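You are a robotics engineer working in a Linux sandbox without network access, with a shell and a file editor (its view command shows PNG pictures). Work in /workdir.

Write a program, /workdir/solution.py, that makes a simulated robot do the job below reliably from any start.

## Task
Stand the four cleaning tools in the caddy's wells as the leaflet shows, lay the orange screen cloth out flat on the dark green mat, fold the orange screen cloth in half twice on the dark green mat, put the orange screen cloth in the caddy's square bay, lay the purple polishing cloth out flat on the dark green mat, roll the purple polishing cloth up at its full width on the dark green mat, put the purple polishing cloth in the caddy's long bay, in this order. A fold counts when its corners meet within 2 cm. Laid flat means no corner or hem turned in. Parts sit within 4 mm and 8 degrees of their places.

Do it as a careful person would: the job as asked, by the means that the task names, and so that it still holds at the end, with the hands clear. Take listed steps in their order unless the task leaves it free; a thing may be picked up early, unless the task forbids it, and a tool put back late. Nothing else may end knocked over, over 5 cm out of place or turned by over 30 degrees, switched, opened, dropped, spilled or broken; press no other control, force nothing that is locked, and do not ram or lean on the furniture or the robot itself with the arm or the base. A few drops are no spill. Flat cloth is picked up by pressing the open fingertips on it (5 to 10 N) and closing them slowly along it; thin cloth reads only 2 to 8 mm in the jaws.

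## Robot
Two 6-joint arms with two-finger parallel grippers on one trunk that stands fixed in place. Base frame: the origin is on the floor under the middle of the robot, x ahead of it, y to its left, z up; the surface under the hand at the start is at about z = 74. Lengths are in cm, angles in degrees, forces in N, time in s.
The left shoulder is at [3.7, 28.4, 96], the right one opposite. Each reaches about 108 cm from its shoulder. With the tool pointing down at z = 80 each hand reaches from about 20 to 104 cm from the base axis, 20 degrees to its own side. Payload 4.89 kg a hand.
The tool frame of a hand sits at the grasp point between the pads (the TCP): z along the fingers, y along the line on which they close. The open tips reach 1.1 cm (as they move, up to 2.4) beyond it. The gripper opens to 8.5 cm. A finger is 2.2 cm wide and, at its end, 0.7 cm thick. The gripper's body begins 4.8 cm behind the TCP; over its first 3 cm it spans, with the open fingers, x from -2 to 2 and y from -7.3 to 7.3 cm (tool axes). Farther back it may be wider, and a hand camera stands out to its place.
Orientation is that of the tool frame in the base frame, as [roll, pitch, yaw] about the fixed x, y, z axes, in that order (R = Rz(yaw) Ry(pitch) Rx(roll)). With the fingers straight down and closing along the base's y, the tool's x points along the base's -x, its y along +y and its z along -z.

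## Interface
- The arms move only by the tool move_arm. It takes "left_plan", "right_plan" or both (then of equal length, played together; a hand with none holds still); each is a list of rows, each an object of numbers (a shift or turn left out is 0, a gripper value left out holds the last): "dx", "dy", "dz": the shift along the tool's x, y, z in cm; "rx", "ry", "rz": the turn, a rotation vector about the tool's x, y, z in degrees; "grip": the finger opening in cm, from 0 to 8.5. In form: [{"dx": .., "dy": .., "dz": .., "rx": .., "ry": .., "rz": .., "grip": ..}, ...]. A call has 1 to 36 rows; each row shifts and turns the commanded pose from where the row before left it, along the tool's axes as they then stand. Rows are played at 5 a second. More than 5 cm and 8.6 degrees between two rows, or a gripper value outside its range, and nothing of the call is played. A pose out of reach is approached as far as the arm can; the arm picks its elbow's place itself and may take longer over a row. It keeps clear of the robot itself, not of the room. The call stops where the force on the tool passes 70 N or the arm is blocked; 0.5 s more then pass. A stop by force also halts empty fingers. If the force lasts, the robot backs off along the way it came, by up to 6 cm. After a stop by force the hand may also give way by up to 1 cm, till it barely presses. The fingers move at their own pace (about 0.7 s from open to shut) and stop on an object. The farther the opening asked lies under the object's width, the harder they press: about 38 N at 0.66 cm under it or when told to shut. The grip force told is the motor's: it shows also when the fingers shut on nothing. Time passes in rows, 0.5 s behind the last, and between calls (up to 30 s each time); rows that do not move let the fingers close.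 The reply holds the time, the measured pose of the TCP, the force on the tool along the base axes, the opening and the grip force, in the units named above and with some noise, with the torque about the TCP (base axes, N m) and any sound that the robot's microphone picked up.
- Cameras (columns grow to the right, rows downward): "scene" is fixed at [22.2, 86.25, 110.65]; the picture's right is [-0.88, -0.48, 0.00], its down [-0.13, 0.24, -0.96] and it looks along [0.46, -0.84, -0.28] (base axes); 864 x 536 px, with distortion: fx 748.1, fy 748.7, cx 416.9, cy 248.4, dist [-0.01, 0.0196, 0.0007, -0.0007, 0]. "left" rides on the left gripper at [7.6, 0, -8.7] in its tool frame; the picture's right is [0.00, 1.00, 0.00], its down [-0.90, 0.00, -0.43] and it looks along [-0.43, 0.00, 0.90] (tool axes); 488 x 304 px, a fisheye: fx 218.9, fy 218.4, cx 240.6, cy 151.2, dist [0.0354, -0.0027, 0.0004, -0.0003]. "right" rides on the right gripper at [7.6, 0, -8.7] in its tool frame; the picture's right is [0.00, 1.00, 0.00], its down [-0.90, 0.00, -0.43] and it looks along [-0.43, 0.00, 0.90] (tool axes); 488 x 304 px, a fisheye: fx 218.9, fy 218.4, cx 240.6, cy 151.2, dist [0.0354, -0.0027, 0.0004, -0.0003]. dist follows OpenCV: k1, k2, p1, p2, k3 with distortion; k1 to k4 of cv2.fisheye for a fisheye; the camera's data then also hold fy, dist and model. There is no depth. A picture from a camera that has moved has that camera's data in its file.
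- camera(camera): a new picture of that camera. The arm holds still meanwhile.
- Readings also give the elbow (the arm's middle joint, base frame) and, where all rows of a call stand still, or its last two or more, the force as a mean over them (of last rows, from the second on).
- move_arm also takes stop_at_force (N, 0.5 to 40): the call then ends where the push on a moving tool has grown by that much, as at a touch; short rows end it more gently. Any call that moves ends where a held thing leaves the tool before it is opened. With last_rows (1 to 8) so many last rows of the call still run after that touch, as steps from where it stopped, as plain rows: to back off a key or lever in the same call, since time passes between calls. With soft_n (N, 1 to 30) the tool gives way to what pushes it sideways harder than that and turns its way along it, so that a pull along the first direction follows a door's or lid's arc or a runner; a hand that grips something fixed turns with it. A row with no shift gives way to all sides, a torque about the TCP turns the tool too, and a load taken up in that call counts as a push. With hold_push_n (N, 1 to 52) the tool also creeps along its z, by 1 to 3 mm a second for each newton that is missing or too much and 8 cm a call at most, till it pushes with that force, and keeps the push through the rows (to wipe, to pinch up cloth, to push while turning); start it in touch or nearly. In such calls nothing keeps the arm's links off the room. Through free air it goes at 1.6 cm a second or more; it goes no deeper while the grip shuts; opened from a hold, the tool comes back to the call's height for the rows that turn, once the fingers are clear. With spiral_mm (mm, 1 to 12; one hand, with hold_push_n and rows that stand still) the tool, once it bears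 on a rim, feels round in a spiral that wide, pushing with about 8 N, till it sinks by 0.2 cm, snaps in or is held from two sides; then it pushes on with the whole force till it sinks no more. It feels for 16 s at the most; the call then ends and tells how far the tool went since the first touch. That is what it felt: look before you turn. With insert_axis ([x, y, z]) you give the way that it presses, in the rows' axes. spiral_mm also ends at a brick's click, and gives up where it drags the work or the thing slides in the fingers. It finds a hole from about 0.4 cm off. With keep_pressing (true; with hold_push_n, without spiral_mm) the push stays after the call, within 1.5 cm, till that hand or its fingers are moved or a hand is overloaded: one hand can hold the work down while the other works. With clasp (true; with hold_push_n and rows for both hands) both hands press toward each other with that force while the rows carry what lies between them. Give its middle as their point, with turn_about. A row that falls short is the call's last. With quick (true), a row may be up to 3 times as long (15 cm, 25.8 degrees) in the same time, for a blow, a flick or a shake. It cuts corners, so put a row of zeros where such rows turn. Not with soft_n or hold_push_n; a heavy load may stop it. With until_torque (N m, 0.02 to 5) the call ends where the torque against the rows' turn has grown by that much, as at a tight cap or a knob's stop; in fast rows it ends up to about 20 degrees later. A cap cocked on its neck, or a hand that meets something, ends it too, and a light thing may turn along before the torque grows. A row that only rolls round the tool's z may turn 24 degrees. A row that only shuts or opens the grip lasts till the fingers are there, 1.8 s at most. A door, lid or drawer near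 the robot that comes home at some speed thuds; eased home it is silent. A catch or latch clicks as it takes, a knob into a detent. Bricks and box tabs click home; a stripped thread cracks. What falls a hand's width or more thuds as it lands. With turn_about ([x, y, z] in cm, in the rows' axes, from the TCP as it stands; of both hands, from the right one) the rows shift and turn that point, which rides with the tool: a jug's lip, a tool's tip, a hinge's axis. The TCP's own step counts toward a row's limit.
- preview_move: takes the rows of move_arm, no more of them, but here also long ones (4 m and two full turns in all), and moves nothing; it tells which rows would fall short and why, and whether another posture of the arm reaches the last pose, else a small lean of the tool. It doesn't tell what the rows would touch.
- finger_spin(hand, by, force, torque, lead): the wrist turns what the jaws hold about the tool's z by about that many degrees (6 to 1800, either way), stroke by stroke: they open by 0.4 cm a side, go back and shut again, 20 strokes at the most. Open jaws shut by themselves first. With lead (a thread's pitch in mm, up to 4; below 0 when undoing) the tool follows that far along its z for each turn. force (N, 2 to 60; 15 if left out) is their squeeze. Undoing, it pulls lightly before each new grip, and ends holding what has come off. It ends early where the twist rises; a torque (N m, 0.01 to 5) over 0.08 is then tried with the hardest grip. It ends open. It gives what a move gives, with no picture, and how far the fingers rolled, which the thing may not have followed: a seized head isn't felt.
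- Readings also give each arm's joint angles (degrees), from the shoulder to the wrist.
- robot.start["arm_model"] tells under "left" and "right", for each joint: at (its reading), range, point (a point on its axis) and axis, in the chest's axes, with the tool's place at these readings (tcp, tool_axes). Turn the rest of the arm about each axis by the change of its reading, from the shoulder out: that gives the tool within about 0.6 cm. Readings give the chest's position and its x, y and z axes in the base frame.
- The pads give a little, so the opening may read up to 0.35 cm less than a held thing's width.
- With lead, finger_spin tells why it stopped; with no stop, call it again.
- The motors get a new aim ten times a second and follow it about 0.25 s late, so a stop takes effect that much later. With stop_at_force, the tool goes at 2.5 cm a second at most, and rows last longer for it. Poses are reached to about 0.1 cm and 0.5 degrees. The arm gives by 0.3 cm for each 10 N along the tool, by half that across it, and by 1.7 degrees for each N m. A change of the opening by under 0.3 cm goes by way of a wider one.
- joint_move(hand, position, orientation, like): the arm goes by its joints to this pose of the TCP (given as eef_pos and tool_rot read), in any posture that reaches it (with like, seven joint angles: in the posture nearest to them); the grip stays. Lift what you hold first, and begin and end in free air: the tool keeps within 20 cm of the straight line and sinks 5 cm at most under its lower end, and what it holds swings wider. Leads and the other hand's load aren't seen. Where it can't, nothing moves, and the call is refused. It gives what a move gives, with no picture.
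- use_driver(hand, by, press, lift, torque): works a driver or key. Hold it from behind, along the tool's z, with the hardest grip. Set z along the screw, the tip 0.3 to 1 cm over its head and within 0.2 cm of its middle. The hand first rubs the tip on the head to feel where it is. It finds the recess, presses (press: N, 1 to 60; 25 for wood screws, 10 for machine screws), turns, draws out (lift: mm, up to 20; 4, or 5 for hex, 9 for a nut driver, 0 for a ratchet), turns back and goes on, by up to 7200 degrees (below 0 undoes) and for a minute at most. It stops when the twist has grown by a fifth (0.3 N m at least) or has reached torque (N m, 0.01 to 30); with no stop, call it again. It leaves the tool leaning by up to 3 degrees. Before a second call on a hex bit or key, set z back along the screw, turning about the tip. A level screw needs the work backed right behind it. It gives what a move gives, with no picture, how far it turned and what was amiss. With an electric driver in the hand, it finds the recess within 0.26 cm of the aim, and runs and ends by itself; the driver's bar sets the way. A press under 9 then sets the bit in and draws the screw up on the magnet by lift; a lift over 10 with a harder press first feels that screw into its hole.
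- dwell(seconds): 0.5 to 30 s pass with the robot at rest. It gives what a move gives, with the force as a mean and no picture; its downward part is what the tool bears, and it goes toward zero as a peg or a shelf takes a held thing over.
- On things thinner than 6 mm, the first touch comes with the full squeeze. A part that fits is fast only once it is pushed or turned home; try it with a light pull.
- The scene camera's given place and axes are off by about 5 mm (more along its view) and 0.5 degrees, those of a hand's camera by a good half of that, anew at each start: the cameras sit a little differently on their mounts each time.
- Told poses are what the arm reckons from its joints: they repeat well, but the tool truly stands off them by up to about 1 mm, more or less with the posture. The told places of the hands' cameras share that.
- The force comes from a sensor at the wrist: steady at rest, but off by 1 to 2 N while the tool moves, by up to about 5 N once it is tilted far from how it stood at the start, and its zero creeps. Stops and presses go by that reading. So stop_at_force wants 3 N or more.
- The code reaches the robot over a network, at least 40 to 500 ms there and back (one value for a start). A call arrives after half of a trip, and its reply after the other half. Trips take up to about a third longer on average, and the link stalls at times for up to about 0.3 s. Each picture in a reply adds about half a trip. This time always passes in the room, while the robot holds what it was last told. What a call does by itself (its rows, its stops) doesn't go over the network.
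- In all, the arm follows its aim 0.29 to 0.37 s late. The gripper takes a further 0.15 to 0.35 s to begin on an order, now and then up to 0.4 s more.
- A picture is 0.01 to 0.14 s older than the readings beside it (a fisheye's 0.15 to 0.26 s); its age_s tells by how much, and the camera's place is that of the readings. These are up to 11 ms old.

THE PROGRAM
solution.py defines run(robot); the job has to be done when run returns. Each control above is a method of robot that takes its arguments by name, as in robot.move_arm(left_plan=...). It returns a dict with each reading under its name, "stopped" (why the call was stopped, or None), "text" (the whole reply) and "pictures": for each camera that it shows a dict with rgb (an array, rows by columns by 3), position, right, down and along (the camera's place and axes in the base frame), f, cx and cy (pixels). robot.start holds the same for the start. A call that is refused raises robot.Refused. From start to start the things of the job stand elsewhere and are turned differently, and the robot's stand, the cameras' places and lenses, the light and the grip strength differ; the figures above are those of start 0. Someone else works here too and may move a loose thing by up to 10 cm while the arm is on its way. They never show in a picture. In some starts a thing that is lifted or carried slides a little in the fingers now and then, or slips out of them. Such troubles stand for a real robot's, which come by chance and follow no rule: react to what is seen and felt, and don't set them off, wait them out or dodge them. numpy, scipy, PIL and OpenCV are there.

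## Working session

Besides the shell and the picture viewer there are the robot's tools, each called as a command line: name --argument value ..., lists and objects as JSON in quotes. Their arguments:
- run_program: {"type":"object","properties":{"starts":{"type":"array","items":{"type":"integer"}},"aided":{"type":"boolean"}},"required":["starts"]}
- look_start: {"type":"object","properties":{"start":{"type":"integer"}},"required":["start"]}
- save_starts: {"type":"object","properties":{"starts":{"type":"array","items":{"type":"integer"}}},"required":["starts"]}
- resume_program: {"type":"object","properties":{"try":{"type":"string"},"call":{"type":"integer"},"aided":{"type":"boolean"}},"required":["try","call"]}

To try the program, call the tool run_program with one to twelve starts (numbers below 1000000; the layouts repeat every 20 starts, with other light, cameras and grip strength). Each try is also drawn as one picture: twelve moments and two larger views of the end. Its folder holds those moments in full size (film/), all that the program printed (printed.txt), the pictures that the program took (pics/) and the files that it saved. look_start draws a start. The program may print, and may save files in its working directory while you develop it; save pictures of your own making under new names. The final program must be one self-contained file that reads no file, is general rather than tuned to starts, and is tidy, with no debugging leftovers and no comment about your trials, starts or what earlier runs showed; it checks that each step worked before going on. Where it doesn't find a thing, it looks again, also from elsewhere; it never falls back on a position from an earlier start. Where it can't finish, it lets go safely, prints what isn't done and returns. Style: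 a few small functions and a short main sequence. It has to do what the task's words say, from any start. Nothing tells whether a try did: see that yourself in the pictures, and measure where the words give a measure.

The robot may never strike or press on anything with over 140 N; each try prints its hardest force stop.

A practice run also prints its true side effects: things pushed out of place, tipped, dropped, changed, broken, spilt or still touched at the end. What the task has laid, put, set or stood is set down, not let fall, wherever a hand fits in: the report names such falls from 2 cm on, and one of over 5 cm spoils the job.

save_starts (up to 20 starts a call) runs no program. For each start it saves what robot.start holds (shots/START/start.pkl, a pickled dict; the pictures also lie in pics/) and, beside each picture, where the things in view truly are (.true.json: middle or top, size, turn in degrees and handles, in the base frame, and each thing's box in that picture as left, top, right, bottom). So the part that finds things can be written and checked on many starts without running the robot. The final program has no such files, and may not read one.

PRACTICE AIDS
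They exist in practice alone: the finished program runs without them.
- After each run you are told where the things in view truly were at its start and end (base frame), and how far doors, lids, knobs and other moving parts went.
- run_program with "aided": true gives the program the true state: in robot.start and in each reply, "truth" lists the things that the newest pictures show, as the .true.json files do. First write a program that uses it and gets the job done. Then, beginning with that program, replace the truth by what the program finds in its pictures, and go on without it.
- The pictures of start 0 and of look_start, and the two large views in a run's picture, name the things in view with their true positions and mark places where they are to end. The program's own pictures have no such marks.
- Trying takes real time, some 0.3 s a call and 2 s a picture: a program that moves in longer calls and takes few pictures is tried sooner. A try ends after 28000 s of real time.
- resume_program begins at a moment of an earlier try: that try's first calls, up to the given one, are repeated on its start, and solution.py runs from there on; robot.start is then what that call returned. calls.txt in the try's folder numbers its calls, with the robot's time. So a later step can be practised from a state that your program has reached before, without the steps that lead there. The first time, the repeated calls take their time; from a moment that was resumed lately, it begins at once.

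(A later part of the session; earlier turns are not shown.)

```bash
cd /workdir && cat src/40_tools.py src/50_cloth.py
```

```text
# ---------------------------------------------------------------- looking round

def arm_margins(hand, pos, rot):
    """How much farther the arm could stretch at this pose, and how far it keeps off the wall."""
    axes = rot.as_matrix()
    wrist = pos - 24.2 * axes[:, 2] - at(BASE[hand], 96)
    azimuth = bearing(wrist) + SIDE[hand] * np.degrees(np.arcsin(12.3 / max(np.hypot(*wrist[:2]), 13)))
    sideways = at(heading(azimuth + 90), 0)
    link = unit(np.cross(axes[:, 2], sideways))
    forearm = wrist - sideways * (wrist @ sideways) - 10 * link
    stretch = -10.0 if link @ axes[:, 0] > 0.97 else 81.0 - np.linalg.norm(forearm)      # the last joint has an end
    return stretch, min(forearm[1] + BASE[hand][1], wrist[1] + BASE[hand][1], pos[1]) - 6.3 - ROOM["wall"]


def spare_reach(hand, pos, rot):
    return min(arm_margins(hand, pos, rot))


def retreat(hand, pos, rot):
    """The level direction in which a pose gets easier to reach."""
    return (unit(BASE[hand] - pos[:2]), heading(90))[np.argmin(arm_margins(hand, pos, rot))]


def reachable(hand, pos, rot):
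    """The pose, drawn back as far as it takes to reach it."""
    pos = np.array(pos, float)
    for _ in range(40):
        if spare_reach(hand, pos, rot) > 1:
            break
        pos[:2] += retreat(hand, pos, rot)
    return Pose(pos, rot)


def travel(rig, goals, height=TRAVEL):
    """Takes hands up, across and down to their poses."""
    paths = {}
    for hand, goal in goals.items():
        start = rig.pos(hand)
        paths[hand] = [Pose(at(start, max(start[2], height))),
                       Pose(at(goal.pos, max(goal.pos[2], height)), goal.rot, goal.grip), Pose(goal.pos)]
    return rig.move(paths)


def resting(hand, mat):
    return Pose(at(mat.centre + [-8, 42 * SIDE[hand]], TABLE + 30), facing(), OPEN)


def look_from(rig, hand, xy, height, yaw=0.0, lean=10.0):
    travel(rig, {hand: reachable(hand, at(xy, TABLE + height), facing(yaw, lean))._replace(grip=OPEN)})
    return rig.look(hand)


def survey(rig):
    """Finds the mat and trues the hand cameras on its edges. Gives its frame and the views taken."""
    rough = None
    for fallback in ((62, 0), (50, -12), (75, 12), (50, 12), (75, -12)):
        seen = np.vstack([view.patch(largest(green(view))) for view in map(rig.look, HANDS)])
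        middle = np.percentile(seen, [2, 98], axis=0).mean(0) if len(seen) > 2000 else np.array(fallback, float)
        travel(rig, {"left": resting("left", Frame(middle, 0)),
                     "right": Pose(at(middle - [0, 8], TABLE + 38), facing(0, 10), OPEN)})
        views = {hand: [rig.look(hand)] for hand in HANDS}
        rough = spot_mat(views["right"][0])
        if rough:
            break
    if not rough:
        raise Failed("the mat was not found")
    for x, y, height, yaw, lean in ((-9, 19, 22, -25, 0), (12, 20, 23, 35, 15), (0, 28, 26, -75, 5)):
        travel(rig, {h: reachable(h, at(rough[0].centre + [x, y * SIDE[h]], TABLE + height), facing(yaw * SIDE[h], lean))
                     for h in HANDS})
        for hand in HANDS:
            views[hand].append(rig.look(hand))
    rig.mount, mat, _ = calibrate(views, *rough)
    ROOM["wall"] = mat.centre[1] - TO_WALL
    return mat, views["right"] + views["left"]


def find_caddy(rig, near):
    """The caddy's frame, from a view of the right hand straight over it."""
    for shift in ((0, 0), (0, 0), (-12, 0), (12, 0), (0, -15), (0, 15)):
        caddy = spot_caddy(look_from(rig, "right", np.add(near, shift), 26), np.add(near, shift))
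        if caddy and dist(caddy.centre, np.add(near, shift)) > 8:
            caddy = spot_caddy(look_from(rig, "right", caddy.centre, 26), caddy.centre)
        if caddy:
            return caddy
    raise Failed("the caddy was not found")


# ---------------------------------------------------------------- standing the tools in their wells

CARRY = 14.3                 # a carried tool's foot is this high over the table, above the other tools


def hand_balls(opening):
    """Balls (x, y, z, radius in the tool frame) that enclose the fingers, the gripper and its camera."""
    half, tip = opening / 2, tip_reach(opening)
    fingers = [(0, half + 0.6, tip - 1.2, 1.2), (0, half + 0.8, tip - 3, 1.4), (0, half + 1.8, -2.8, 1.9),
               (0, half / 2 + 3.4, -6.5, 2.1)]
    return np.array(fingers + [(x, -y, z, r) for x, y, z, r in fingers]
                    + [(0, 0, -11, 4.3), (0, 0, -16, 4.5), (0, 0, -22, 5.5), (8.3, 0, -10.2, 2.8)])


def tool_balls(tool, stance):
    return np.array([(*(stance.foot + height * stance.axis), radius) for _, profile in tool.parts
                     for height, radius in [*profile, np.mean(profile, 0)]])


def clearance(pose, obstacles):
    """The gap between the hand at a pose and the nearest of some balls."""
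    balls = hand_balls(pose.grip)
    middles = pose.pos + pose.rot.apply(balls[:, :3])
    return np.min(dist(middles[:, None], obstacles[:, :3]) - balls[:, 3:] - obstacles[:, 3], initial=9.0)


def best_turn(hand, point, rot, opening, obstacles):
    """The roomiest way to hold the hand, turned about the vertical, at a point and above it; and its merit."""
    def merit(turn):
        pose = Pose(point, Rotation.from_euler("z", turn, degrees=True) * rot, opening)
        room = min(clearance(pose._replace(pos=point + UP * rise), obstacles) for rise in (0, 3))
        reach = min(spare_reach(hand, point + UP * rise, pose.rot) for rise in (0, CARRY))
        yaw = abs(lean_and_yaw(pose.rot)[3])
        return min(room, 2.0) + 2 * min(reach, 0) - yaw / 200 - 9 * (yaw > 150), pose
    return max(map(merit, range(0, 360, 10)), key=lambda option: option[0])


def plan_grasp(tool, stance, well, obstacles):
    """The right hand's pose to take a standing tool: upright if reach allows, else leaning."""
    options = []
    for lean in (0, -12, -24, -36, -45):
        merit, pose = best_turn("right", stance.foot + UP * tool.hold, facing(0, lean), tool.width + 2.4, obstacles)
        onward, _ = best_turn("right", at(well, FLOOR + tool.hold), pose.rot, tool.width + 1.2, obstacles)
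        options.append((min(merit, onward) + lean / 30, pose))
    return max(options, key=lambda option: option[0])[1]


def holding(held, rot, foot):
    """The hand's pose that brings the foot of the held tool to a point."""
    return Pose(foot - rot.apply(held.foot), rot)


def let_go(rig, hand, opening):
    rig.grip(hand, opening, rows=3)
    rig.move({hand: reachable(hand, at(rig.pos(hand), max(rig.pos(hand)[2], TABLE + 17)), rig.rot(hand))})


def lift_tool(rig, tool, stance, grasp):
    """Comes down on a tool, grips and lifts it. Gives its stance in the tool frame, or None."""
    over = grasp.pos + UP * (length(tool) + 2.8 - tool.hold if stance.axis[2] else 7)
    travel(rig, {"right": grasp._replace(pos=over)}, TABLE + 16.5)
    rig.move({"right": grasp}, stop_at_force=5)
    miss = dist(rig.pos("right"), grasp.pos)
    if miss < (0.8 if stance.axis[2] else 4.5):
        if miss > 0.4:                      # the fingertips met something, such as the caddy under a fallen tool
            rig.move({"right": Pose(rig.pos("right") + UP * 0.6)})
        rig.grip("right", min(tool.width, 2 * girth(tool)) - 1.2, rows=4)
        back = rig.rot("right").inv()
        held = Stance(back.apply(stance.foot - rig.pos("right")) * [1, 0, 1], back.apply(stance.axis))
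        say(rig, 'width', rig.width("right"))  #DEV
        if abs(rig.width("right") - tool.width) < 0.9:
            high = reachable("right", grasp.pos + UP * CARRY, grasp.rot)
            if not rig.move({"right": [Pose(grasp.pos + UP), high]}, speed=15):
                return held
    let_go(rig, "right", grasp.grip)
    return None


def after_sliding(rig, view, tool, held):
    """The held tool's stance in the tool frame as the hand's camera shows it, or None if it is gone."""
    pos, rot = rig.pos("right"), rig.rot("right")
    likeness = Likeness(tool, [view], pos)
    score, slide = max((likeness(Stance(pos + rot.apply(held.foot - s * held.axis), rot.apply(held.axis))), s)
                       for s in np.arange(-1, 6, 0.2))
    say(rig, 'slide', float(slide), float(score)) if abs(slide) > 0.5 or score < 0.55 else 0  #DEV
    if score < 0.25:
        return None
    return held._replace(foot=held.foot - slide * held.axis) if slide > 0.7 else held


def take_tool(rig, tool, stance, well, obstacles):
    """Looks closely at a standing tool from two places and takes it, unless it has moved."""
    grasp = plan_grasp(tool, stance, well, obstacles)
    sideways = grasp.rot.apply([0, 1, 0])
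    over = at(grasp.pos, TABLE + 16.5)
    aside = over + at(turned(sideways[:2], -90), 0) * 5 + sideways * np.copysign(7, sideways @ (rig.pos("right") - over))
    views = []
    for place in (aside, over):
        travel(rig, {"right": reachable("right", place, grasp.rot)._replace(grip=OPEN)}, TABLE + 16.5)
        views.append(rig.look("right"))
    (seen, score), (last, _) = spot_standing(tool, views), spot_standing(tool, views[1:])
    if score < 0.35 or not last or max(dist(seen.foot, stance.foot), 3 * dist(seen.foot, last.foot)) > 2:
        say(rig, 'moved?', float(score), seen and seen.foot, last and last.foot)  #DEV
        return None
    stance = sharpened(tool, views, seen)
    say(rig, tool.name, float(score), terr(rig, tool.name, stance.foot))  #DEV
    return lift_tool(rig, tool, stance, grasp._replace(pos=stance.foot + UP * tool.hold))


def insert_tool(rig, tool, held, caddy, obstacles):
    """Carries the held tool to its well and lowers it in. Gives the caddy's frame as last seen."""
    for _ in range(4):
        seat = at(placed(caddy, tool.well), FLOOR + tool.hold)
        rot = best_turn("right", seat, rig.rot("right"), tool.width + 1.2, obstacles)[1].rot
        rot = Rotation.align_vectors([UP], [rot.apply(held.axis)])[0] * rot
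        held = after_sliding(rig, rig.look("right"), tool, held)
        if not held or travel(rig, {"right": reachable("right", *holding(held, rot, at(caddy.centre, TABLE + CARRY))[:2])},
                              TABLE + CARRY - rot.apply(held.foot)[2]):
            break
        view = rig.look("right")
        caddy, held = spot_caddy(view, caddy.centre) or caddy, after_sliding(rig, view, tool, held)
        well = placed(caddy, tool.well)
        if not held or rig.move({"right": [holding(held, rot, at(well, z)) for z in (TABLE + CARRY, WELL_RIM + 3)]}):
            break
        again, share = fit_rims(rig.look("right"), caddy)
        say(rig, 'over well', placed(again, tool.well) - well, float(share), terr(rig, tool.name, well))  #DEV
        if share > 0.4 and dist(placed(again, tool.well), well) < 0.4:
            mouth, bottom = (holding(held, rot, at(well, z)) for z in (WELL_RIM + 0.5, FLOOR - 0.5))
            rig.move({"right": [mouth, bottom]}, speed=2.2, stop_at_force=4)
            say(rig, 'down', rig.pos("right") - bottom.pos)  #DEV
            if rig.pos("right")[2] > bottom.pos[2] + 0.85 and rig.width("right") > tool.width - 0.9:
                rig.still("right", 3, hold_push_n=8, spiral_mm=4, insert_axis=rot.inv().apply(-UP).tolist())
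                say(rig, 'spiral', rig.pos("right") - bottom.pos)  #DEV
            break
    else:
        set_tool_down(rig, tool, held, rig.rot("right"), standing(placed(caddy, SQUARE_BAY.middle), FLOOR))
    let_go(rig, "right", tool.width + 1.2)
    return caddy


def seated(rig, tool, caddy):
    """Looks whether a tool stands on the floor of its well. Gives that and the caddy's frame."""
    for yaw in (0, 60, -60):
        view = look_from(rig, "right", placed(caddy, tool.well) - heading(yaw) * 3, 19, yaw, 0)
        caddy = spot_caddy(view, caddy.centre) or caddy
        well = placed(caddy, tool.well)
        likeness = Likeness(above(tool, WELL_RIM - FLOOR), [view], at(well, FLOOR + 7))
        score, rise = max((likeness(standing(well, FLOOR + z)), z) for z in (0, 1.5, 3))
        say(rig, 'seated', float(score), rise, terr(rig, tool.name, well))  #DEV
        if score > 0.3 and rise == 0:
            return True, caddy
    return False, caddy


def set_tool_down(rig, tool, held, rot, stance):
    pose = holding(held, rot, stance.foot)
    if not travel(rig, {"right": Pose(pose.pos + UP * 3, rot)}):
        rig.move({"right": Pose(pose.pos - UP * 3, rot)}, speed=2, stop_at_force=4)
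    let_go(rig, "right", 2 * girth(tool) + 2.5)


def raise_fallen(rig, tool, stance, mat, caddy, obstacles):
    """Stands a fallen tool up on a free spot; if it lies badly for that, lays it down better first."""
    spots = grid(mat.centre - [4, 4], 10, 2).reshape(-1, 2)
    spot = max(spots, key=lambda p: min(dist(p, obstacles[:, :2]).min(), 17) - dist(p, BASE["right"]) / 20)
    direction, opening = bearing(stance.axis), 2 * girth(tool) + 2.6
    grasp = Pose(at(stance.foot + stance.axis * (5 if girth(tool) > 2 else 6.5), TABLE + 2.7), facing(direction, 45), opening)
    easy = min(spare_reach("right", grasp.pos + UP * rise, grasp.rot) for rise in (0, CARRY)) > 0
    obstacles = np.vstack([obstacles, caddy_balls(caddy)])
    if easy and abs(direction) < 150 and clearance(grasp, obstacles) > 0.5:
        rot, goal = best_turn("right", at(spot, TABLE + 7), facing(0, -45), opening, obstacles)[1].rot, standing(spot)
    else:
        tries = [Pose(at(stance.foot + stance.axis * along, TABLE + 2.6), facing(wrap(direction, 180)), opening + more)
                 for along, more in CHANCE.uniform((1.5, -1), (6.5, 1.3), (6, 2))]
        grasp = max(tries, key=lambda pose: clearance(pose, obstacles))
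        rot, goal = facing(wrap(direction, 180) - direction - 115), lying(tool, spot, -115)
    say(rig, 'fallen', tool.name, stance.foot, float(direction), goal.axis, terr(rig, tool.name, stance.foot + stance.axis * length(tool) / 2))  #DEV
    held = lift_tool(rig, tool, stance, grasp)
    if held:
        set_tool_down(rig, tool, held, rot, goal)


def find_tool(rig, tool, mat, near):
    """A tool's stance, from pairs of views: round where it was, then over the rest of the table."""
    for place in (near, *(mat.centre + shift for shift in ((0, -22), (0, -50), (0, 5), (18, -8)))):
        stance = None
        for _ in range(2):
            stance = spot_tool(tool, [look_from(rig, "right", place[:2] + [2, side], 22) for side in (-7, 7)])
            if not stance or dist(stance.foot[:2], place[:2]) < 13:
                break
            place = stance.foot
        if stance:
            return stance
    raise Failed(f"the {tool.name} was not found")


def stand_tools(rig, mat, caddy, views):
    """Stands each tool in its well, in the leaflet's order. Gives the caddy's frame."""
    stances = {tool.name: spot_tool(tool, views) or find_tool(rig, tool, mat, mat.centre) for tool in TOOLS}
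    for tool in TOOLS:
        for _ in range(8):
            stance = stances[tool.name]
            obstacles = np.vstack([tool_balls(t, stances[t.name]) for t in TOOLS if t is not tool])
            if stance.axis[2] == 0:
                raise_fallen(rig, tool, stance, mat, caddy, obstacles)
            elif held := take_tool(rig, tool, stance, placed(caddy, tool.well), obstacles):
                done, caddy = seated(rig, tool, insert_tool(rig, tool, held, caddy, obstacles))
                if done:
                    stances[tool.name] = standing(placed(caddy, tool.well), FLOOR)
                    break
            stances[tool.name] = find_tool(rig, tool, mat, rig.pos("right"))
        else:
            raise Failed(f"the {tool.name} does not stand in its well")
    return caddy


# ---------------------------------------------------------------- seeing cloth

Cloth = namedtuple("Cloth", "name colour size")
ORANGE = Cloth("orange screen cloth", (23, 8, 0.35, 1.0, 0.12), (26.4, 26.4))
PURPLE = Cloth("purple polishing cloth", (272, 45, 0.15, 1.0, 0.03), (35.4, 24.4))
CAMERA = np.array([7.6, 0.0, -8.7])      # a hand camera's place in its tool frame
MAT_HALF = 19.5
BRINK = 21.5                 # from the mat's middle to the table's near edge
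STEP = 0.25                  # the spacing of an outline's points
ROUND = np.array([(1, -1), (1, 1), (-1, 1), (-1, -1)])        # a rectangle's corners, anticlockwise


def area(points):
    return cv2.contourArea(np.asarray(points, np.float32), True)


def middle_of(points):
    return (points.min(0) + points.max(0)) / 2


def gaps(points, places):
    return dist(np.asarray(places)[..., None, :], points).min(-1)


def nearest(points, places):
    return points[dist(np.asarray(places)[..., None, :], points).argmin(-1)]


def sides_of(corners):
    return np.stack([corners, np.roll(corners, -1, 0)], 1)


def outward(side):
    return turned(unit(side[1] - side[0]), -90)


def table_top(view, mat):
    """Where the picture shows the table and what lies on it."""
    seen = view.patch(largest(grown(grown(wooden(view) | green(view), 2), -4)))
    mask = np.zeros(view.free.shape, np.uint8)
    if len(seen):
        hull = cv2.convexHull(np.clip(seen, mat.centre - [BRINK + 1, 75], mat.centre + [45, 53]).astype(np.float32))[:, 0]
        border = np.linspace(hull, np.roll(hull, -1, 0), 30, axis=1).reshape(-1, 2)
        cv2.fillPoly(mask, [view.pixels(at(border, TABLE)).astype(np.int32)], 1)
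    return mask > 0


def spot_cloth(view, cloth, mat, z=TABLE + 0.2):
    """The cloth's outline on the table, anticlockwise, and whether all of it is in view; or None, False."""
    mask = view.colour(*cloth.colour) & table_top(view, mat)
    mask = ndimage.binary_fill_holes(mask & grown(largest(grown(grown(mask, 1), -3)), 9))
    if mask.sum() < 150:
        return None, False
    fine = cv2.resize(cv2.GaussianBlur(mask.astype(np.float32), (0, 0), 0.6), None, fx=3, fy=3) > 0.5
    contours, _ = cv2.findContours(fine.astype(np.uint8), cv2.RETR_EXTERNAL, cv2.CHAIN_APPROX_NONE)
    points = view.on_plane((max(contours, key=cv2.contourArea)[:, 0] - 1) / 3, z)
    points = ndimage.gaussian_filter1d(points if area(points) > 0 else points[::-1], 2, 0, mode="wrap")
    way = np.cumsum(dist(points, np.roll(points, 1, 0)))
    even = np.stack([np.interp(np.arange(0, way[-1], STEP), way, c, period=way[-1]) for c in points.T], 1)
    whole = not (grown(mask, 2) & ~view.free).any() and not mask[:2].any()
    return even, whole


def look_down(rig, hand, place, distance=45.0):
    """A view with a place on the table in the middle of what the fingers leave free."""
    for lean in range(0, 40, 3):
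        rot = facing(0, 4 - lean)
        pos = at(place, TABLE) - rot.apply(CAMERA + distance * unit([-0.18, 0, 1]))
        if spare_reach(hand, pos, rot) > 1:
            break
    return look_from(rig, hand, pos, pos[2] - TABLE, 0, 4 - lean)


def park(rig, hand, mat):
    """Takes a hand out of the other one's way."""
    if dist(rig.pos(hand), resting(hand, mat).pos) > 3:
        travel(rig, {hand: resting(hand, mat)})


def find_cloth(rig, cloth, mat, near):
    """The outline of the whole cloth, seen from above it."""
    rig.cloth = cloth.name  #DEV
    for place in (near, *(mat.centre + shift for shift in ((0, 0), (5, 32), (0, -35)))):
        for distance in cloth.size[0] + np.array([11, 11, 19]):
            hand, other = HANDS if place[1] > mat.centre[1] - 20 else HANDS[::-1]
            park(rig, other, mat)
            points, whole = spot_cloth(look_down(rig, hand, place, distance), cloth, mat)
            if points is None or not 60 < area(points) < 1.3 * np.prod(cloth.size):
                break
            if whole and dist(middle_of(points), place) < 12:
                return points
            place = middle_of(points)
    raise Failed(f"the {cloth.name} was not found")


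def spread_corners(points, size, suspect=(0, 0)):
    """Where a sheet's corners would lie if all that is turned in were opened out; in doubt, towards suspect."""
    def fit(frame):
        outside = (abs(within(frame, points)) - half).max(1)
        return np.sum(np.exp(-(outside / 0.5) ** 2) - np.clip(outside - 0.6, 0, 2)) + 8 * frame.centre @ suspect

    half, frames = np.divide(size, 2), []
    for yaw in np.arange(-45, 135, 0.75):
        local = turned(points, -yaw)
        low, high = np.percentile(local, [3, 97], axis=0)
        slack = half - (high - low) / 2
        frames += [Frame(turned((low + high) / 2 + slack * shift, yaw), yaw) for shift in grid((0, 0), 1, 1).reshape(-1, 2)]
    return placed(max(frames, key=fit), ROUND * half)


def sharp_corner(points, near):
    """Where the outline's two edges beside a corner would meet."""
    ring = np.roll(points, -np.argmin(dist(points, near)), 0)
    edges = ring[12:32], ring[-32:-12]
    normals = [outward((edge[:4].mean(0), edge[-4:].mean(0))) for edge in edges]
    return near + np.linalg.lstsq(normals, [n @ (edge.mean(0) - near) for n, edge in zip(normals, edges)], rcond=0.5)[0]


def worst_flaw(points, corners):
    """Where the outline falls most short of the flat cloth's (a place, or several along a hem), by how much, and the way out."""
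    border = np.linspace(corners, np.roll(corners, -1, 0), 6, endpoint=False, axis=1).reshape(-1, 2)
    short = np.array([-cv2.pointPolygonTest(points.astype(np.float32), tuple(p), True) - 0.4 for p in border])
    hem_short = np.sort(short.reshape(4, 6)[:, 1:])[:, 1]
    short[::6] = np.maximum(short[::6], gaps(points, [sharp_corner(points, c) for c in corners]))
    k, hem = np.argmax(short), np.argmax(hem_short)
    if hem_short[hem] > max(0.7, short[k] / 3):
        return nearest(points, border[6 * hem + 1:6 * hem + 6]), max(hem_short[hem] + 0.8, short[k]), outward(sides_of(corners)[hem])
    return nearest(points, border[[k]]), short[k], unit(outward(border[[k - 1, k]]) + outward(border[[k, k - 23]]))


def bends(points, reach):
    """How sharply the outline turns at each point, over some reach either way."""
    ahead, behind = (np.roll(points, k * int(reach / STEP), 0) for k in (-1, 1))
    return wrap(bearing((ahead - points).T) - bearing((points - behind).T))


def hems(points, size):
    """The outline's straight stretches from corner to corner: how much like a whole hem each is, its ends, their bends."""
    tight, wide = bends(points, 1.5), bends(points, 5)
    corners = np.flatnonzero((tight + wide == ndimage.maximum_filter1d(tight + wide, 13, mode="wrap")) & (tight + wide > 50))
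    for pair in map(list, permutations(corners, 2)):
        ends, span = points[pair], dist(*points[pair])
        inset = (ends[0] - np.roll(points, -pair[0], 0)) @ outward(ends)
        crooked = abs(inset[:(pair[1] - pair[0]) % len(points)]).max()
        if 17.5 < span < size[0] + 2.5 and crooked < 3.5:
            cornered = np.sum(1.4 * np.exp(-((wide[pair] - 90) / 22) ** 2) + np.minimum(tight[pair], 80) / 60)
            misfit = min(abs(span - np.array(size)))
            yield cornered + min(inset.max(), 22) / 8 - 0.3 * crooked - 0.2 * misfit, ends, wide[pair]
```

```bash
cd /workdir && cat src/60_flat.py
```

```text
# ---------------------------------------------------------------- handling cloth

Grip = namedtuple("Grip", "place yaw lean", defaults=[(0.0, 0.0)])
SLIT = 1.5                   # the opening with which cloth is only touched
NEAREST = 33.0               # how near to the robot the fingertips may come


def tips_at(hand, tip, yaw, lean=(0.0, 0.0)):
    """The pose with the shut fingertips at a point. The wrist leans as told, and back if reach needs it."""
    rot = leaning(lean, np.linalg.norm(lean)) * facing(yaw)
    for back in range(57):
        pose = Pose(tip - rot.apply([0, 0, tip_reach(0)]) + UP * abs(rot.apply([1.1, 0, 0])[2]), rot)
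        if spare_reach(hand, pose.pos, rot) > 0.3:
            break
        way = retreat(hand, pose.pos, rot)
        level = way @ heading(yaw)          # leaning along the yaw keeps both fingertips level
        rot = leaning(heading(yaw) * level if abs(level) > (0.3 if back < 30 else 0.65) else way, 1) * rot
    return pose


def fingertip(rig, hand):
    return rig.pos(hand) + rig.rot(hand).apply([0, 0, tip_reach(0)])


def out_of_reach(hand, place):
    """By how much an upright hand falls short of a place on the table."""
    return max(-spare_reach(hand, at(place, TABLE + 2), DOWN), 0)


def for_both(places):
    """Two places, in the order in which the left and the right hand get at them best."""
    return max((places, places[::-1]), key=lambda p: unit(p[0] - p[1])[1] - min(sum(map(out_of_reach, HANDS, p)) / 10, 0.6))


def across(place, way, lean=0.0):
    """A grip that closes along a direction, the wrist leaning that way."""
    return Grip(place, wrap(bearing(way) + 105, 180) - 15, way * lean)


def pair_of_grips(left, right):
    """Both hands' grips, closing across the line between two places, cameras outward. Close wrists lean apart."""
    line = unit(left - right)
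    lean = line * np.clip(14.2 + 13 * abs(line[0]) - dist(left, right), 0, 12)
    yaws = np.clip([wrap(bearing(line) - 90) - 90 * SIDE[h] for h in HANDS], -160, 160)
    return {h: Grip(place, yaw, SIDE[h] * lean) for h, place, yaw in zip(HANDS, (left, right), yaws)}


def edge_grips(points, ends, along, inset):
    """Both hands' grips so far along from the ends of an edge, which is given anticlockwise, and so far inside it."""
    places = nearest(points, ends + np.outer(np.multiply(along, (1, -1)), unit(ends[1] - ends[0])))
    return pair_of_grips(*for_both(places - outward(ends) * inset))


def shifted(grips, shift):
    return {h: grip._replace(place=grip.place + shift) for h, grip in grips.items()}


def raised(grips, height):
    return {h: grip._replace(place=at(grip.place, TABLE + height)) for h, grip in grips.items()}


def holds(rig, hands, least=0.07):
    return all(least < rig.width(hand) < 3 and rig.asked[hand] == 0 for hand in hands)


def carry(rig, stations, speed=20.0):
    """Takes the fingertips through stations, each a grip for every hand. Tells whether the cloth is still held."""
    paths = {h: [tips_at(h, *station[h]) for station in stations] for h in stations[0]}
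    return not rig.move(paths, speed) and holds(rig, paths)


def touch(rig, grips, opening):
    """Sets the fingertips on the cloth. Tells whether they got there."""
    def poses(height):
        return {h: tips_at(h, *grip)._replace(grip=opening) for h, grip in raised(grips, height).items()}

    height = min(fingertip(rig, h)[2] for h in grips) - TABLE
    over = poses(np.clip(height, 2, 15))
    if rig.move({h: [Pose(rig.pos(h) + UP * max(2 - height, 0)), over[h], poses(1.8)[h]] for h in grips}):
        return False
    rig.move(poses(tip_reach(opening) - 2.8), speed=2.5, stop_at_force=3)
    return True


def slide_fingers(rig, hands, way, opening, force):
    """Opens or shuts the fingers along the cloth. Only the finger on the side of way moves, or both if that is zero."""
    start = max(map(rig.width, hands))
    grips = np.pad(np.linspace(min(start, OPEN), opening, int(2.8 * abs(opening - start)) + 2), 3, "edge")
    steps = np.roll(np.diff(grips, prepend=grips[0]), 1) / 2
    sinks = np.maximum(-np.diff(tip_reach(grips), prepend=tip_reach(grips[0])), 0.002)
    sides = {h: rig.rot(h).inv().apply(at(way, 0))[1] for h in hands}
    return rig.play({h: [{"dy": float(step * side), "dz": float(sink), "grip": float(grip)}
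                         for step, sink, grip in zip(steps, sinks, grips)] for h, side in sides.items()}, hold_push_n=force)


def pinch(rig, grips, opening, way=(0, 0)):
    """Presses the open fingertips on the cloth and shuts them along it. Tells whether each hand has cloth."""
    if not touch(rig, grips, opening):
        return False
    if slide_fingers(rig, grips, way, 0, 7):
        slide_fingers(rig, grips, way, 0, 7)
    say(rig, 'pinched', [rig.width(h) for h in grips], [round(float(fingertip(rig,h)[2]-74),2) for h in grips])  #DEV
    return holds(rig, grips, 0.12)


def pick_up(rig, grips):
    """Pinches up the top layer alone: narrowly at first, then wider with a hand that got nothing."""
    for opening in (3.1, 3.7, 4.6):
        pinch(rig, grips, opening)
        grips = {h: grip for h, grip in grips.items() if not holds(rig, [h], 0.12)}
        if not grips:
            return True
        lift_off(rig, grips, 2)
    return False


def rub(rig, shifts, force=3):
    """Moves the cloth under the fingertips."""
    rig.move({h: [Pose(rig.pos(h) + at(shift * part, 0)) for part in (0.01, 0.02, 0.03, 1)] for h, shift in shifts.items()},
             speed=5, hold_push_n=force)


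def lift_off(rig, hands, height=12):
    paths = {h: [reachable(h, rig.pos(h) + UP * rise, rig.rot(h)) for rise in (2, height)] for h in hands}
    if rig.move(paths, speed=15):
        rig.move({h: path[-1] for h, path in paths.items()}, speed=15)


def pat(rig, grips, stroke, height):
    """Brushes over the cloth at a height, which tips over what stands up, and presses it down at the grips."""
    def poses(back, up):
        return {h: tips_at(h, *g)._replace(grip=SLIT) for h, g in raised(shifted(grips, -stroke * back), up).items()}

    if not (rig.move({h: [poses(1, 12)[h], poses(1, 4)[h]] for h in grips})
            or rig.move({h: [poses(1, height)[h], poses(0, height)[h]] for h in grips}, speed=5)):
        rig.move(poses(0, -0.5), speed=2, stop_at_force=5)
    lift_off(rig, grips)


def put_down(rig, hands, mat):
    """Lowers whatever the hands still hold to the table, lets go of it and lifts them clear."""
    busy = [h for h in hands if rig.asked[h] == 0]
    aloft = {h: fingertip(rig, h) for h in busy if holds(rig, [h]) and fingertip(rig, h)[2] > TABLE + 4}
    if aloft:
        grips = {h: Grip(tip[:2], lean_and_yaw(rig.rot(h))[3]) for h, tip in aloft.items()}
        for idle in set(HANDS) - set(aloft):
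            park(rig, idle, mat)
        grips = shifted(grips, mat.centre - np.mean([grip.place for grip in grips.values()], 0))
        carry(rig, [raised(grips, max(tip[2] for tip in aloft.values()) - TABLE), raised(grips, 4)])
    if busy:
        rig.grip(busy, 5, rows=1)
        lift_off(rig, busy)


# ---------------------------------------------------------------- laying cloth out flat

def work_place(cloth, mat):
    """The middle of the place on the mat where both hands reach the flat cloth best."""
    play = np.minimum(MAT_HALF - 1 - np.divide(cloth.size, 2), 4.5)
    return mat.centre + np.clip([58, 0] - mat.centre, -play, play)


def take_tip(rig, hand, points, tip, mat):
    """Pinches a bit of cloth that sticks out. Gives the grip and the way into the cloth there, or None, None."""
    inward = unit(points[dist(points, tip) < 5].mean(0) - tip + 0.5 * unit(points.mean(0) - tip))
    place = np.maximum(tip + inward * 2.5, mat.centre - [BRINK - 3, 99])
    grip = Grip(place, wrap(bearing(inward) + 20 * SIDE[hand], 180) - 20 * SIDE[hand])
    return (grip, inward) if pick_up(rig, {hand: grip}) else (None, None)


def hanging_length(rig, cloth, mat):
    """How far the cloth hangs under the left hand, as the right one sees it from the side."""
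    view, tip = rig.look("right"), fingertip(rig, "left")
    points, _ = spot_cloth(view, cloth, mat)
    part = (tip[1] - view.eye[1]) / (80 if points is None else max(points[:, 1].min() - view.eye[1], 1))
    return np.clip(tip[2] - view.eye[2] + part * (view.eye[2] - TABLE), 18, np.hypot(*cloth.size) - 3)


def trail(rig, points, tip, cloth, mat):
    """Hangs the cloth by a tip from the left hand and trails it across the mat. Gives its outline, or None."""
    def stations(*way):
        yaw = np.clip(grip.yaw + wrap(-90 - bearing(inward)), -135, 135)
        return [{"left": Grip(at(mat.centre + [-4, y], TABLE + height), yaw, (0, 12))} for y, height in way]

    grip, inward = take_tip(rig, "left", points, tip, mat)
    if grip and carry(rig, [raised(shifted({"left": grip}, inward * 4), 14)] + stations((-8, np.hypot(*cloth.size)))):
        hang = hanging_length(rig, cloth, mat)
        say(rig, 'ACT', 'hang', float(hang), 'true', thang(rig, cloth))  #DEV
        if carry(rig, stations((-17, hang + 3), (3, hang - 5), (3 + 0.55 * hang, hang / 2), (hang - 4, 1.5))):
            return spot_cloth(look_from(rig, "right", mat.centre - [3, 0], 26, 0, 4), cloth, mat)[0]


def open_out(rig, points, cloth, mat):
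    """What hangs lowest is a corner: finds two opposite ones and lays the cloth down by them."""
    tip = max(points[::3], key=lambda p: dist(p, points.mean(0)) - out_of_reach("left", p) + CHANCE.uniform(0, 1))
    if dist(tip, points.mean(0)) ** 2 > area(points):       # a long bundle opens from its side
        tip = nearest(points, points.mean(0) + CHANCE.normal(0, 2, 2))
    for shortfall in (7.5, 9, 12):
        points = trail(rig, points, tip, cloth, mat)
        if points is None:
            return
        held = fingertip(rig, "left")[:2]
        tip = points[np.argmax(dist(points, held))]
        say(rig, 'tail', float(dist(tip, held)), tcloth(rig, cloth))  #DEV
        if dist(tip, held) > np.hypot(*cloth.size) - shortfall:
            if VAR['off'] and cloth is ORANGE: tip = max(points[dist(points, tip) < 7], key=lambda p: abs(wrap(bearing(p - held) - bearing(tip - held))))  #DEV
            if take_tip(rig, "right", points, tip, mat)[0]:
                lay_down(rig, 1, 23, cloth, mat)
            return
        put_down(rig, ["left"], mat)
        park(rig, "right", mat)


def lay_down(rig, forward, length, cloth, mat):
    """Lifts the cloth in both hands, draws it taut and trails it onto the mat, away from the robot or towards it."""
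    def abreast(place, height, turn=1.0):
        offset = heading(skew * (1 - turn) + 90) * span / 2
        return {h: Grip(at(np.maximum(g.place, [NEAREST, -99]), TABLE + height), np.clip(yaws[h] - skew * turn, -160, 160),
                        g.lean + [2 * forward, 0]) for h, g in pair_of_grips(place + offset, place - offset).items()}

    left, right = (fingertip(rig, h)[:2] for h in HANDS)
    yaws, spot = {h: lean_and_yaw(rig.rot(h))[3] for h in HANDS}, work_place(cloth, mat)
    middle, span, skew = (left + right) / 2, dist(left, right), wrap(bearing(left - right) - 90)
    aloft, hang, end = spot - [6 * forward, 0], length - 3.5, length / 2 - 5
    if not carry(rig, [abreast(middle + (aloft - middle) * s, 6 + (length - 4) * s ** 0.5, s) for s in np.linspace(0, 1, 5)]):
        return False
    rig.move({h: Pose(rig.pos(h) + [0, SIDE[h] * 6, 0]) for h in HANDS}, speed=0.9, stop_at_force=2)
    say(rig, 'taut', span, dist(*(fingertip(rig, h) for h in HANDS)), [(rig.force(h)[1].item(), rig.width(h)) for h in HANDS]); rig.look('scene')  #DEV
    span = dist(*(fingertip(rig, h) for h in HANDS)) - 0.7
    way = [(end - hang - 9, hang + 2.5), (end - hang + 4, hang - 4), (end - 4, hang / 3), (end, 2.2), (end - 0.4, 1.3), (end - 2.2, 0.4)]
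    return carry(rig, [abreast(spot + [max(x, -25) * forward, 0], height) for x, height in way], speed=14)


def hem_to_hold(points, cloth, trailed, mat):
    """The ends of the likeliest hem and the grips on it, or None. Short hems and the one trailed last come first."""
    options = []
    for likeness, ends, bend in hems(points, cloth.size):
        grips = edge_grips(points, ends, np.interp(bend, [105, 125], [1.8, 4.5]), 3.0)
        trouble = sum(out_of_reach(h, g.place) + max(mat.centre[0] - BRINK + 3 - g.place[0], 0) * 9 for h, g in grips.items())
        merit = likeness + 0.4 * outward(ends) @ trailed + (dist(*ends) < 29) - trouble / 5 + CHANCE.uniform(0, 0.6)
        if merit > 3.5 and dist(*(g.place for g in grips.values())) > 13:
            options.append((merit, ends, grips))
    return max(options, key=lambda option: option[0])[1:] if options else None


def lay_by_hem(rig, ends, grips, cloth, mat):
    """Takes the cloth by the ends of a hem and lays it down anew. Gives the way its loose end was trailed."""
    forward = np.sign((ends[1] - ends[0]) @ (grips["left"].place - grips["right"].place))
    if pick_up(rig, grips) and lay_down(rig, forward, cloth.size[int(dist(*ends) > 29)], cloth, mat):
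        slide_fingers(rig, HANDS, (forward, 0), 6.5, 4)
        lift_off(rig, HANDS)
    return np.array([-forward, 0])


def drag(rig, points, side, reach, cloth, mat):
    """Draws the cloth by a side, under two fingertips, till that side lies square so far from the work place's middle."""
    grips, turn = edge_grips(points, nearest(points, side), 2.5, 2.2), wrap(-bearing(outward(side)), 90)
    goal = work_place(cloth, mat) + turned(outward(side), turn) * reach
    if touch(rig, grips, SLIT):
        rub(rig, {h: goal + turned(g.place - side.mean(0), turn) * 1.05 - g.place for h, g in grips.items()})
    lift_off(rig, HANDS)


def drag_clear(rig, points, corners, out, cloth, mat):
    """Draws the cloth away from a flaw, as far as the mat and reach allow, which pulls out wrinkles and tucks."""
    def reach(side):
        edge = np.clip(spot + outward(side).round() * 20, mat.centre - MAT_HALF + 1, np.minimum(mat.centre + MAT_HALF - 1, [91, 99]))
        return dist(edge, spot)

    spot = work_place(cloth, mat)
    side = max(sides_of(corners), key=lambda s: (reach(s) - (s.mean(0) - spot) @ outward(s)) * (0.35 - outward(s) @ out))
    drag(rig, points, side, reach(side), cloth, mat)


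def flaw_grips(rig, places, out, mat):
    """Grips at a flaw: of both hands if it is a long one, else of one hand, the other being parked."""
    if dist(places[0], places[-1]) > 15:
        return pair_of_grips(*for_both(places.mean(0) + np.outer([7.8, -7.8], unit(places[0] - places[-1]))))
    hand, other = sorted(HANDS, key=lambda h: out_of_reach(h, places[0]))
    park(rig, other, mat)
    return {hand: across(places[0], out)}


def unroll(rig, grips, short, out):
    """Rolls out what is turned under by rubbing its crease inwards twice, and draws the cloth back."""
    for inset, stroke in ((1.7, short + 1), (short / 2 + 2.7, short / 2 + 1.5)):
        if not touch(rig, shifted(grips, -out * inset), SLIT):
            break
        rub(rig, {h: -out * stroke for h in grips}, 5)
    else:
        rub(rig, {h: out * (1.5 * short + 2.5) for h in grips})
    lift_off(rig, grips)


def smooth_out(rig, place, short, out):
    """Opens what is turned over: one hand holds the cloth down while the other rubs outwards."""
    start = place - out * max(short - 0.8, 0.6)
    grips = pair_of_grips(*for_both([start, start - out * 18]))
    hand = min(HANDS, key=lambda h: dist(grips[h].place, start))
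    if touch(rig, {**grips, hand: across(start, out)}, SLIT):
        rub(rig, {h: out * (2 * short + 1) * (h == hand) for h in HANDS})
    lift_off(rig, HANDS)


def repair(rig, points, corners, step, cloth, mat):
    """Works on the worst flaw of a nearly flat cloth; successive steps try different means."""
    places, short, out = worst_flaw(points, corners)
    short = min(short, 4)
    if step == 0 and area(points) < 0.985 * np.prod(cloth.size):
        say(rig, 'ACT', 'drag')  #DEV
        drag_clear(rig, points, corners, out, cloth, mat)
    elif step in (2, 5):
        say(rig, 'ACT', 'smooth' + '2' * (len(places) > 1))  #DEV
        for place in places[::2]:
            smooth_out(rig, place, short, out)
    elif step in (3, 6):
        say(rig, 'ACT', 'unroll' + '2' * (len(places) > 1))  #DEV
        unroll(rig, flaw_grips(rig, places, out, mat), short, out)
    else:
        say(rig, 'ACT', 'pat' + '2' * (len(places) > 1))  #DEV
        pat(rig, flaw_grips(rig, places + out * (short - 1.2), out, mat), out * (2 * short + 2), 0.45)


def fetch(rig, points, mat):
    """Takes the cloth with the right hand and lifts it clear of the caddy."""
    park(rig, "left", mat)
    place = points.mean(0) + CHANCE.normal(0, 0.7, 2)
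    grip = max((Grip(place, yaw) for yaw in range(-120, 121, 15)), key=lambda g: ease([g._replace(place=at(place, FLOOR))], rig.caddy))
    if pinch(rig, {"right": grip}, 4):
        carry(rig, [raised({"right": grip}, 38)])


def lay_flat(rig, cloth, mat, near):
    """Lays the cloth out flat and square on the mat, lengthwise away from the robot. Gives its outline."""
    trailed, repairs, lays = np.zeros(2), 0, 0
    while rig.state["clock"] < PATIENCE:
        points = find_cloth(rig, cloth, mat, near)
        near, corners = work_place(cloth, mat), spread_corners(points, cloth.size, trailed * (1 if repairs > 3 else -1))
        share, short = area(points) / np.prod(cloth.size), worst_flaw(points, corners)[1]
        nearly_flat = share > 0.86 and short < 6 and np.ptp(points[:, 0]) > cloth.size[0] - 5
        say(rig, cloth.name[:6], [round(float(short), 1)], float(share), 0, tcloth(rig, cloth))  #DEV
        if points.mean(0)[1] < mat.centre[1] - 20:
            say(rig, 'ACT', 'fetch')  #DEV
            fetch(rig, points, mat)
        elif nearly_flat and short < 0.85 and share > 0.96:
            if abs(within(mat, points)).max() < MAT_HALF + 0.2 and abs(wrap(bearing(corners[1] - corners[0]), 90)) < 8:
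                return points
            side = sides_of(corners)[np.argmax([(s.mean(0) - mat.centre) @ outward(s) for s in sides_of(corners)]) - 2]
            say(rig, 'ACT', 'centre')  #DEV
            drag(rig, points, side, dist(side.mean(0), corners.mean(0)) + 0.5, cloth, mat)
        elif nearly_flat and repairs < (8 if share > 0.93 else 4):
            repair(rig, points, corners, repairs, cloth, mat)
            repairs, lays = repairs + 1, 0
        elif share > 0.4 and lays < (3 if share < 0.75 else 5) and (hem := hem_to_hold(points, cloth, trailed, mat)):
            say(rig, 'ACT', 'lay')  #DEV
            trailed, repairs, lays = lay_by_hem(rig, *hem, cloth, mat), 0, lays + 1
        else:
            say(rig, 'ACT', 'open')  #DEV
            open_out(rig, points, cloth, mat)
            trailed, repairs, lays = np.array([-1, 0]), 0, 0
        put_down(rig, HANDS, mat)
    raise Failed(f"the {cloth.name} would not lie flat")
```

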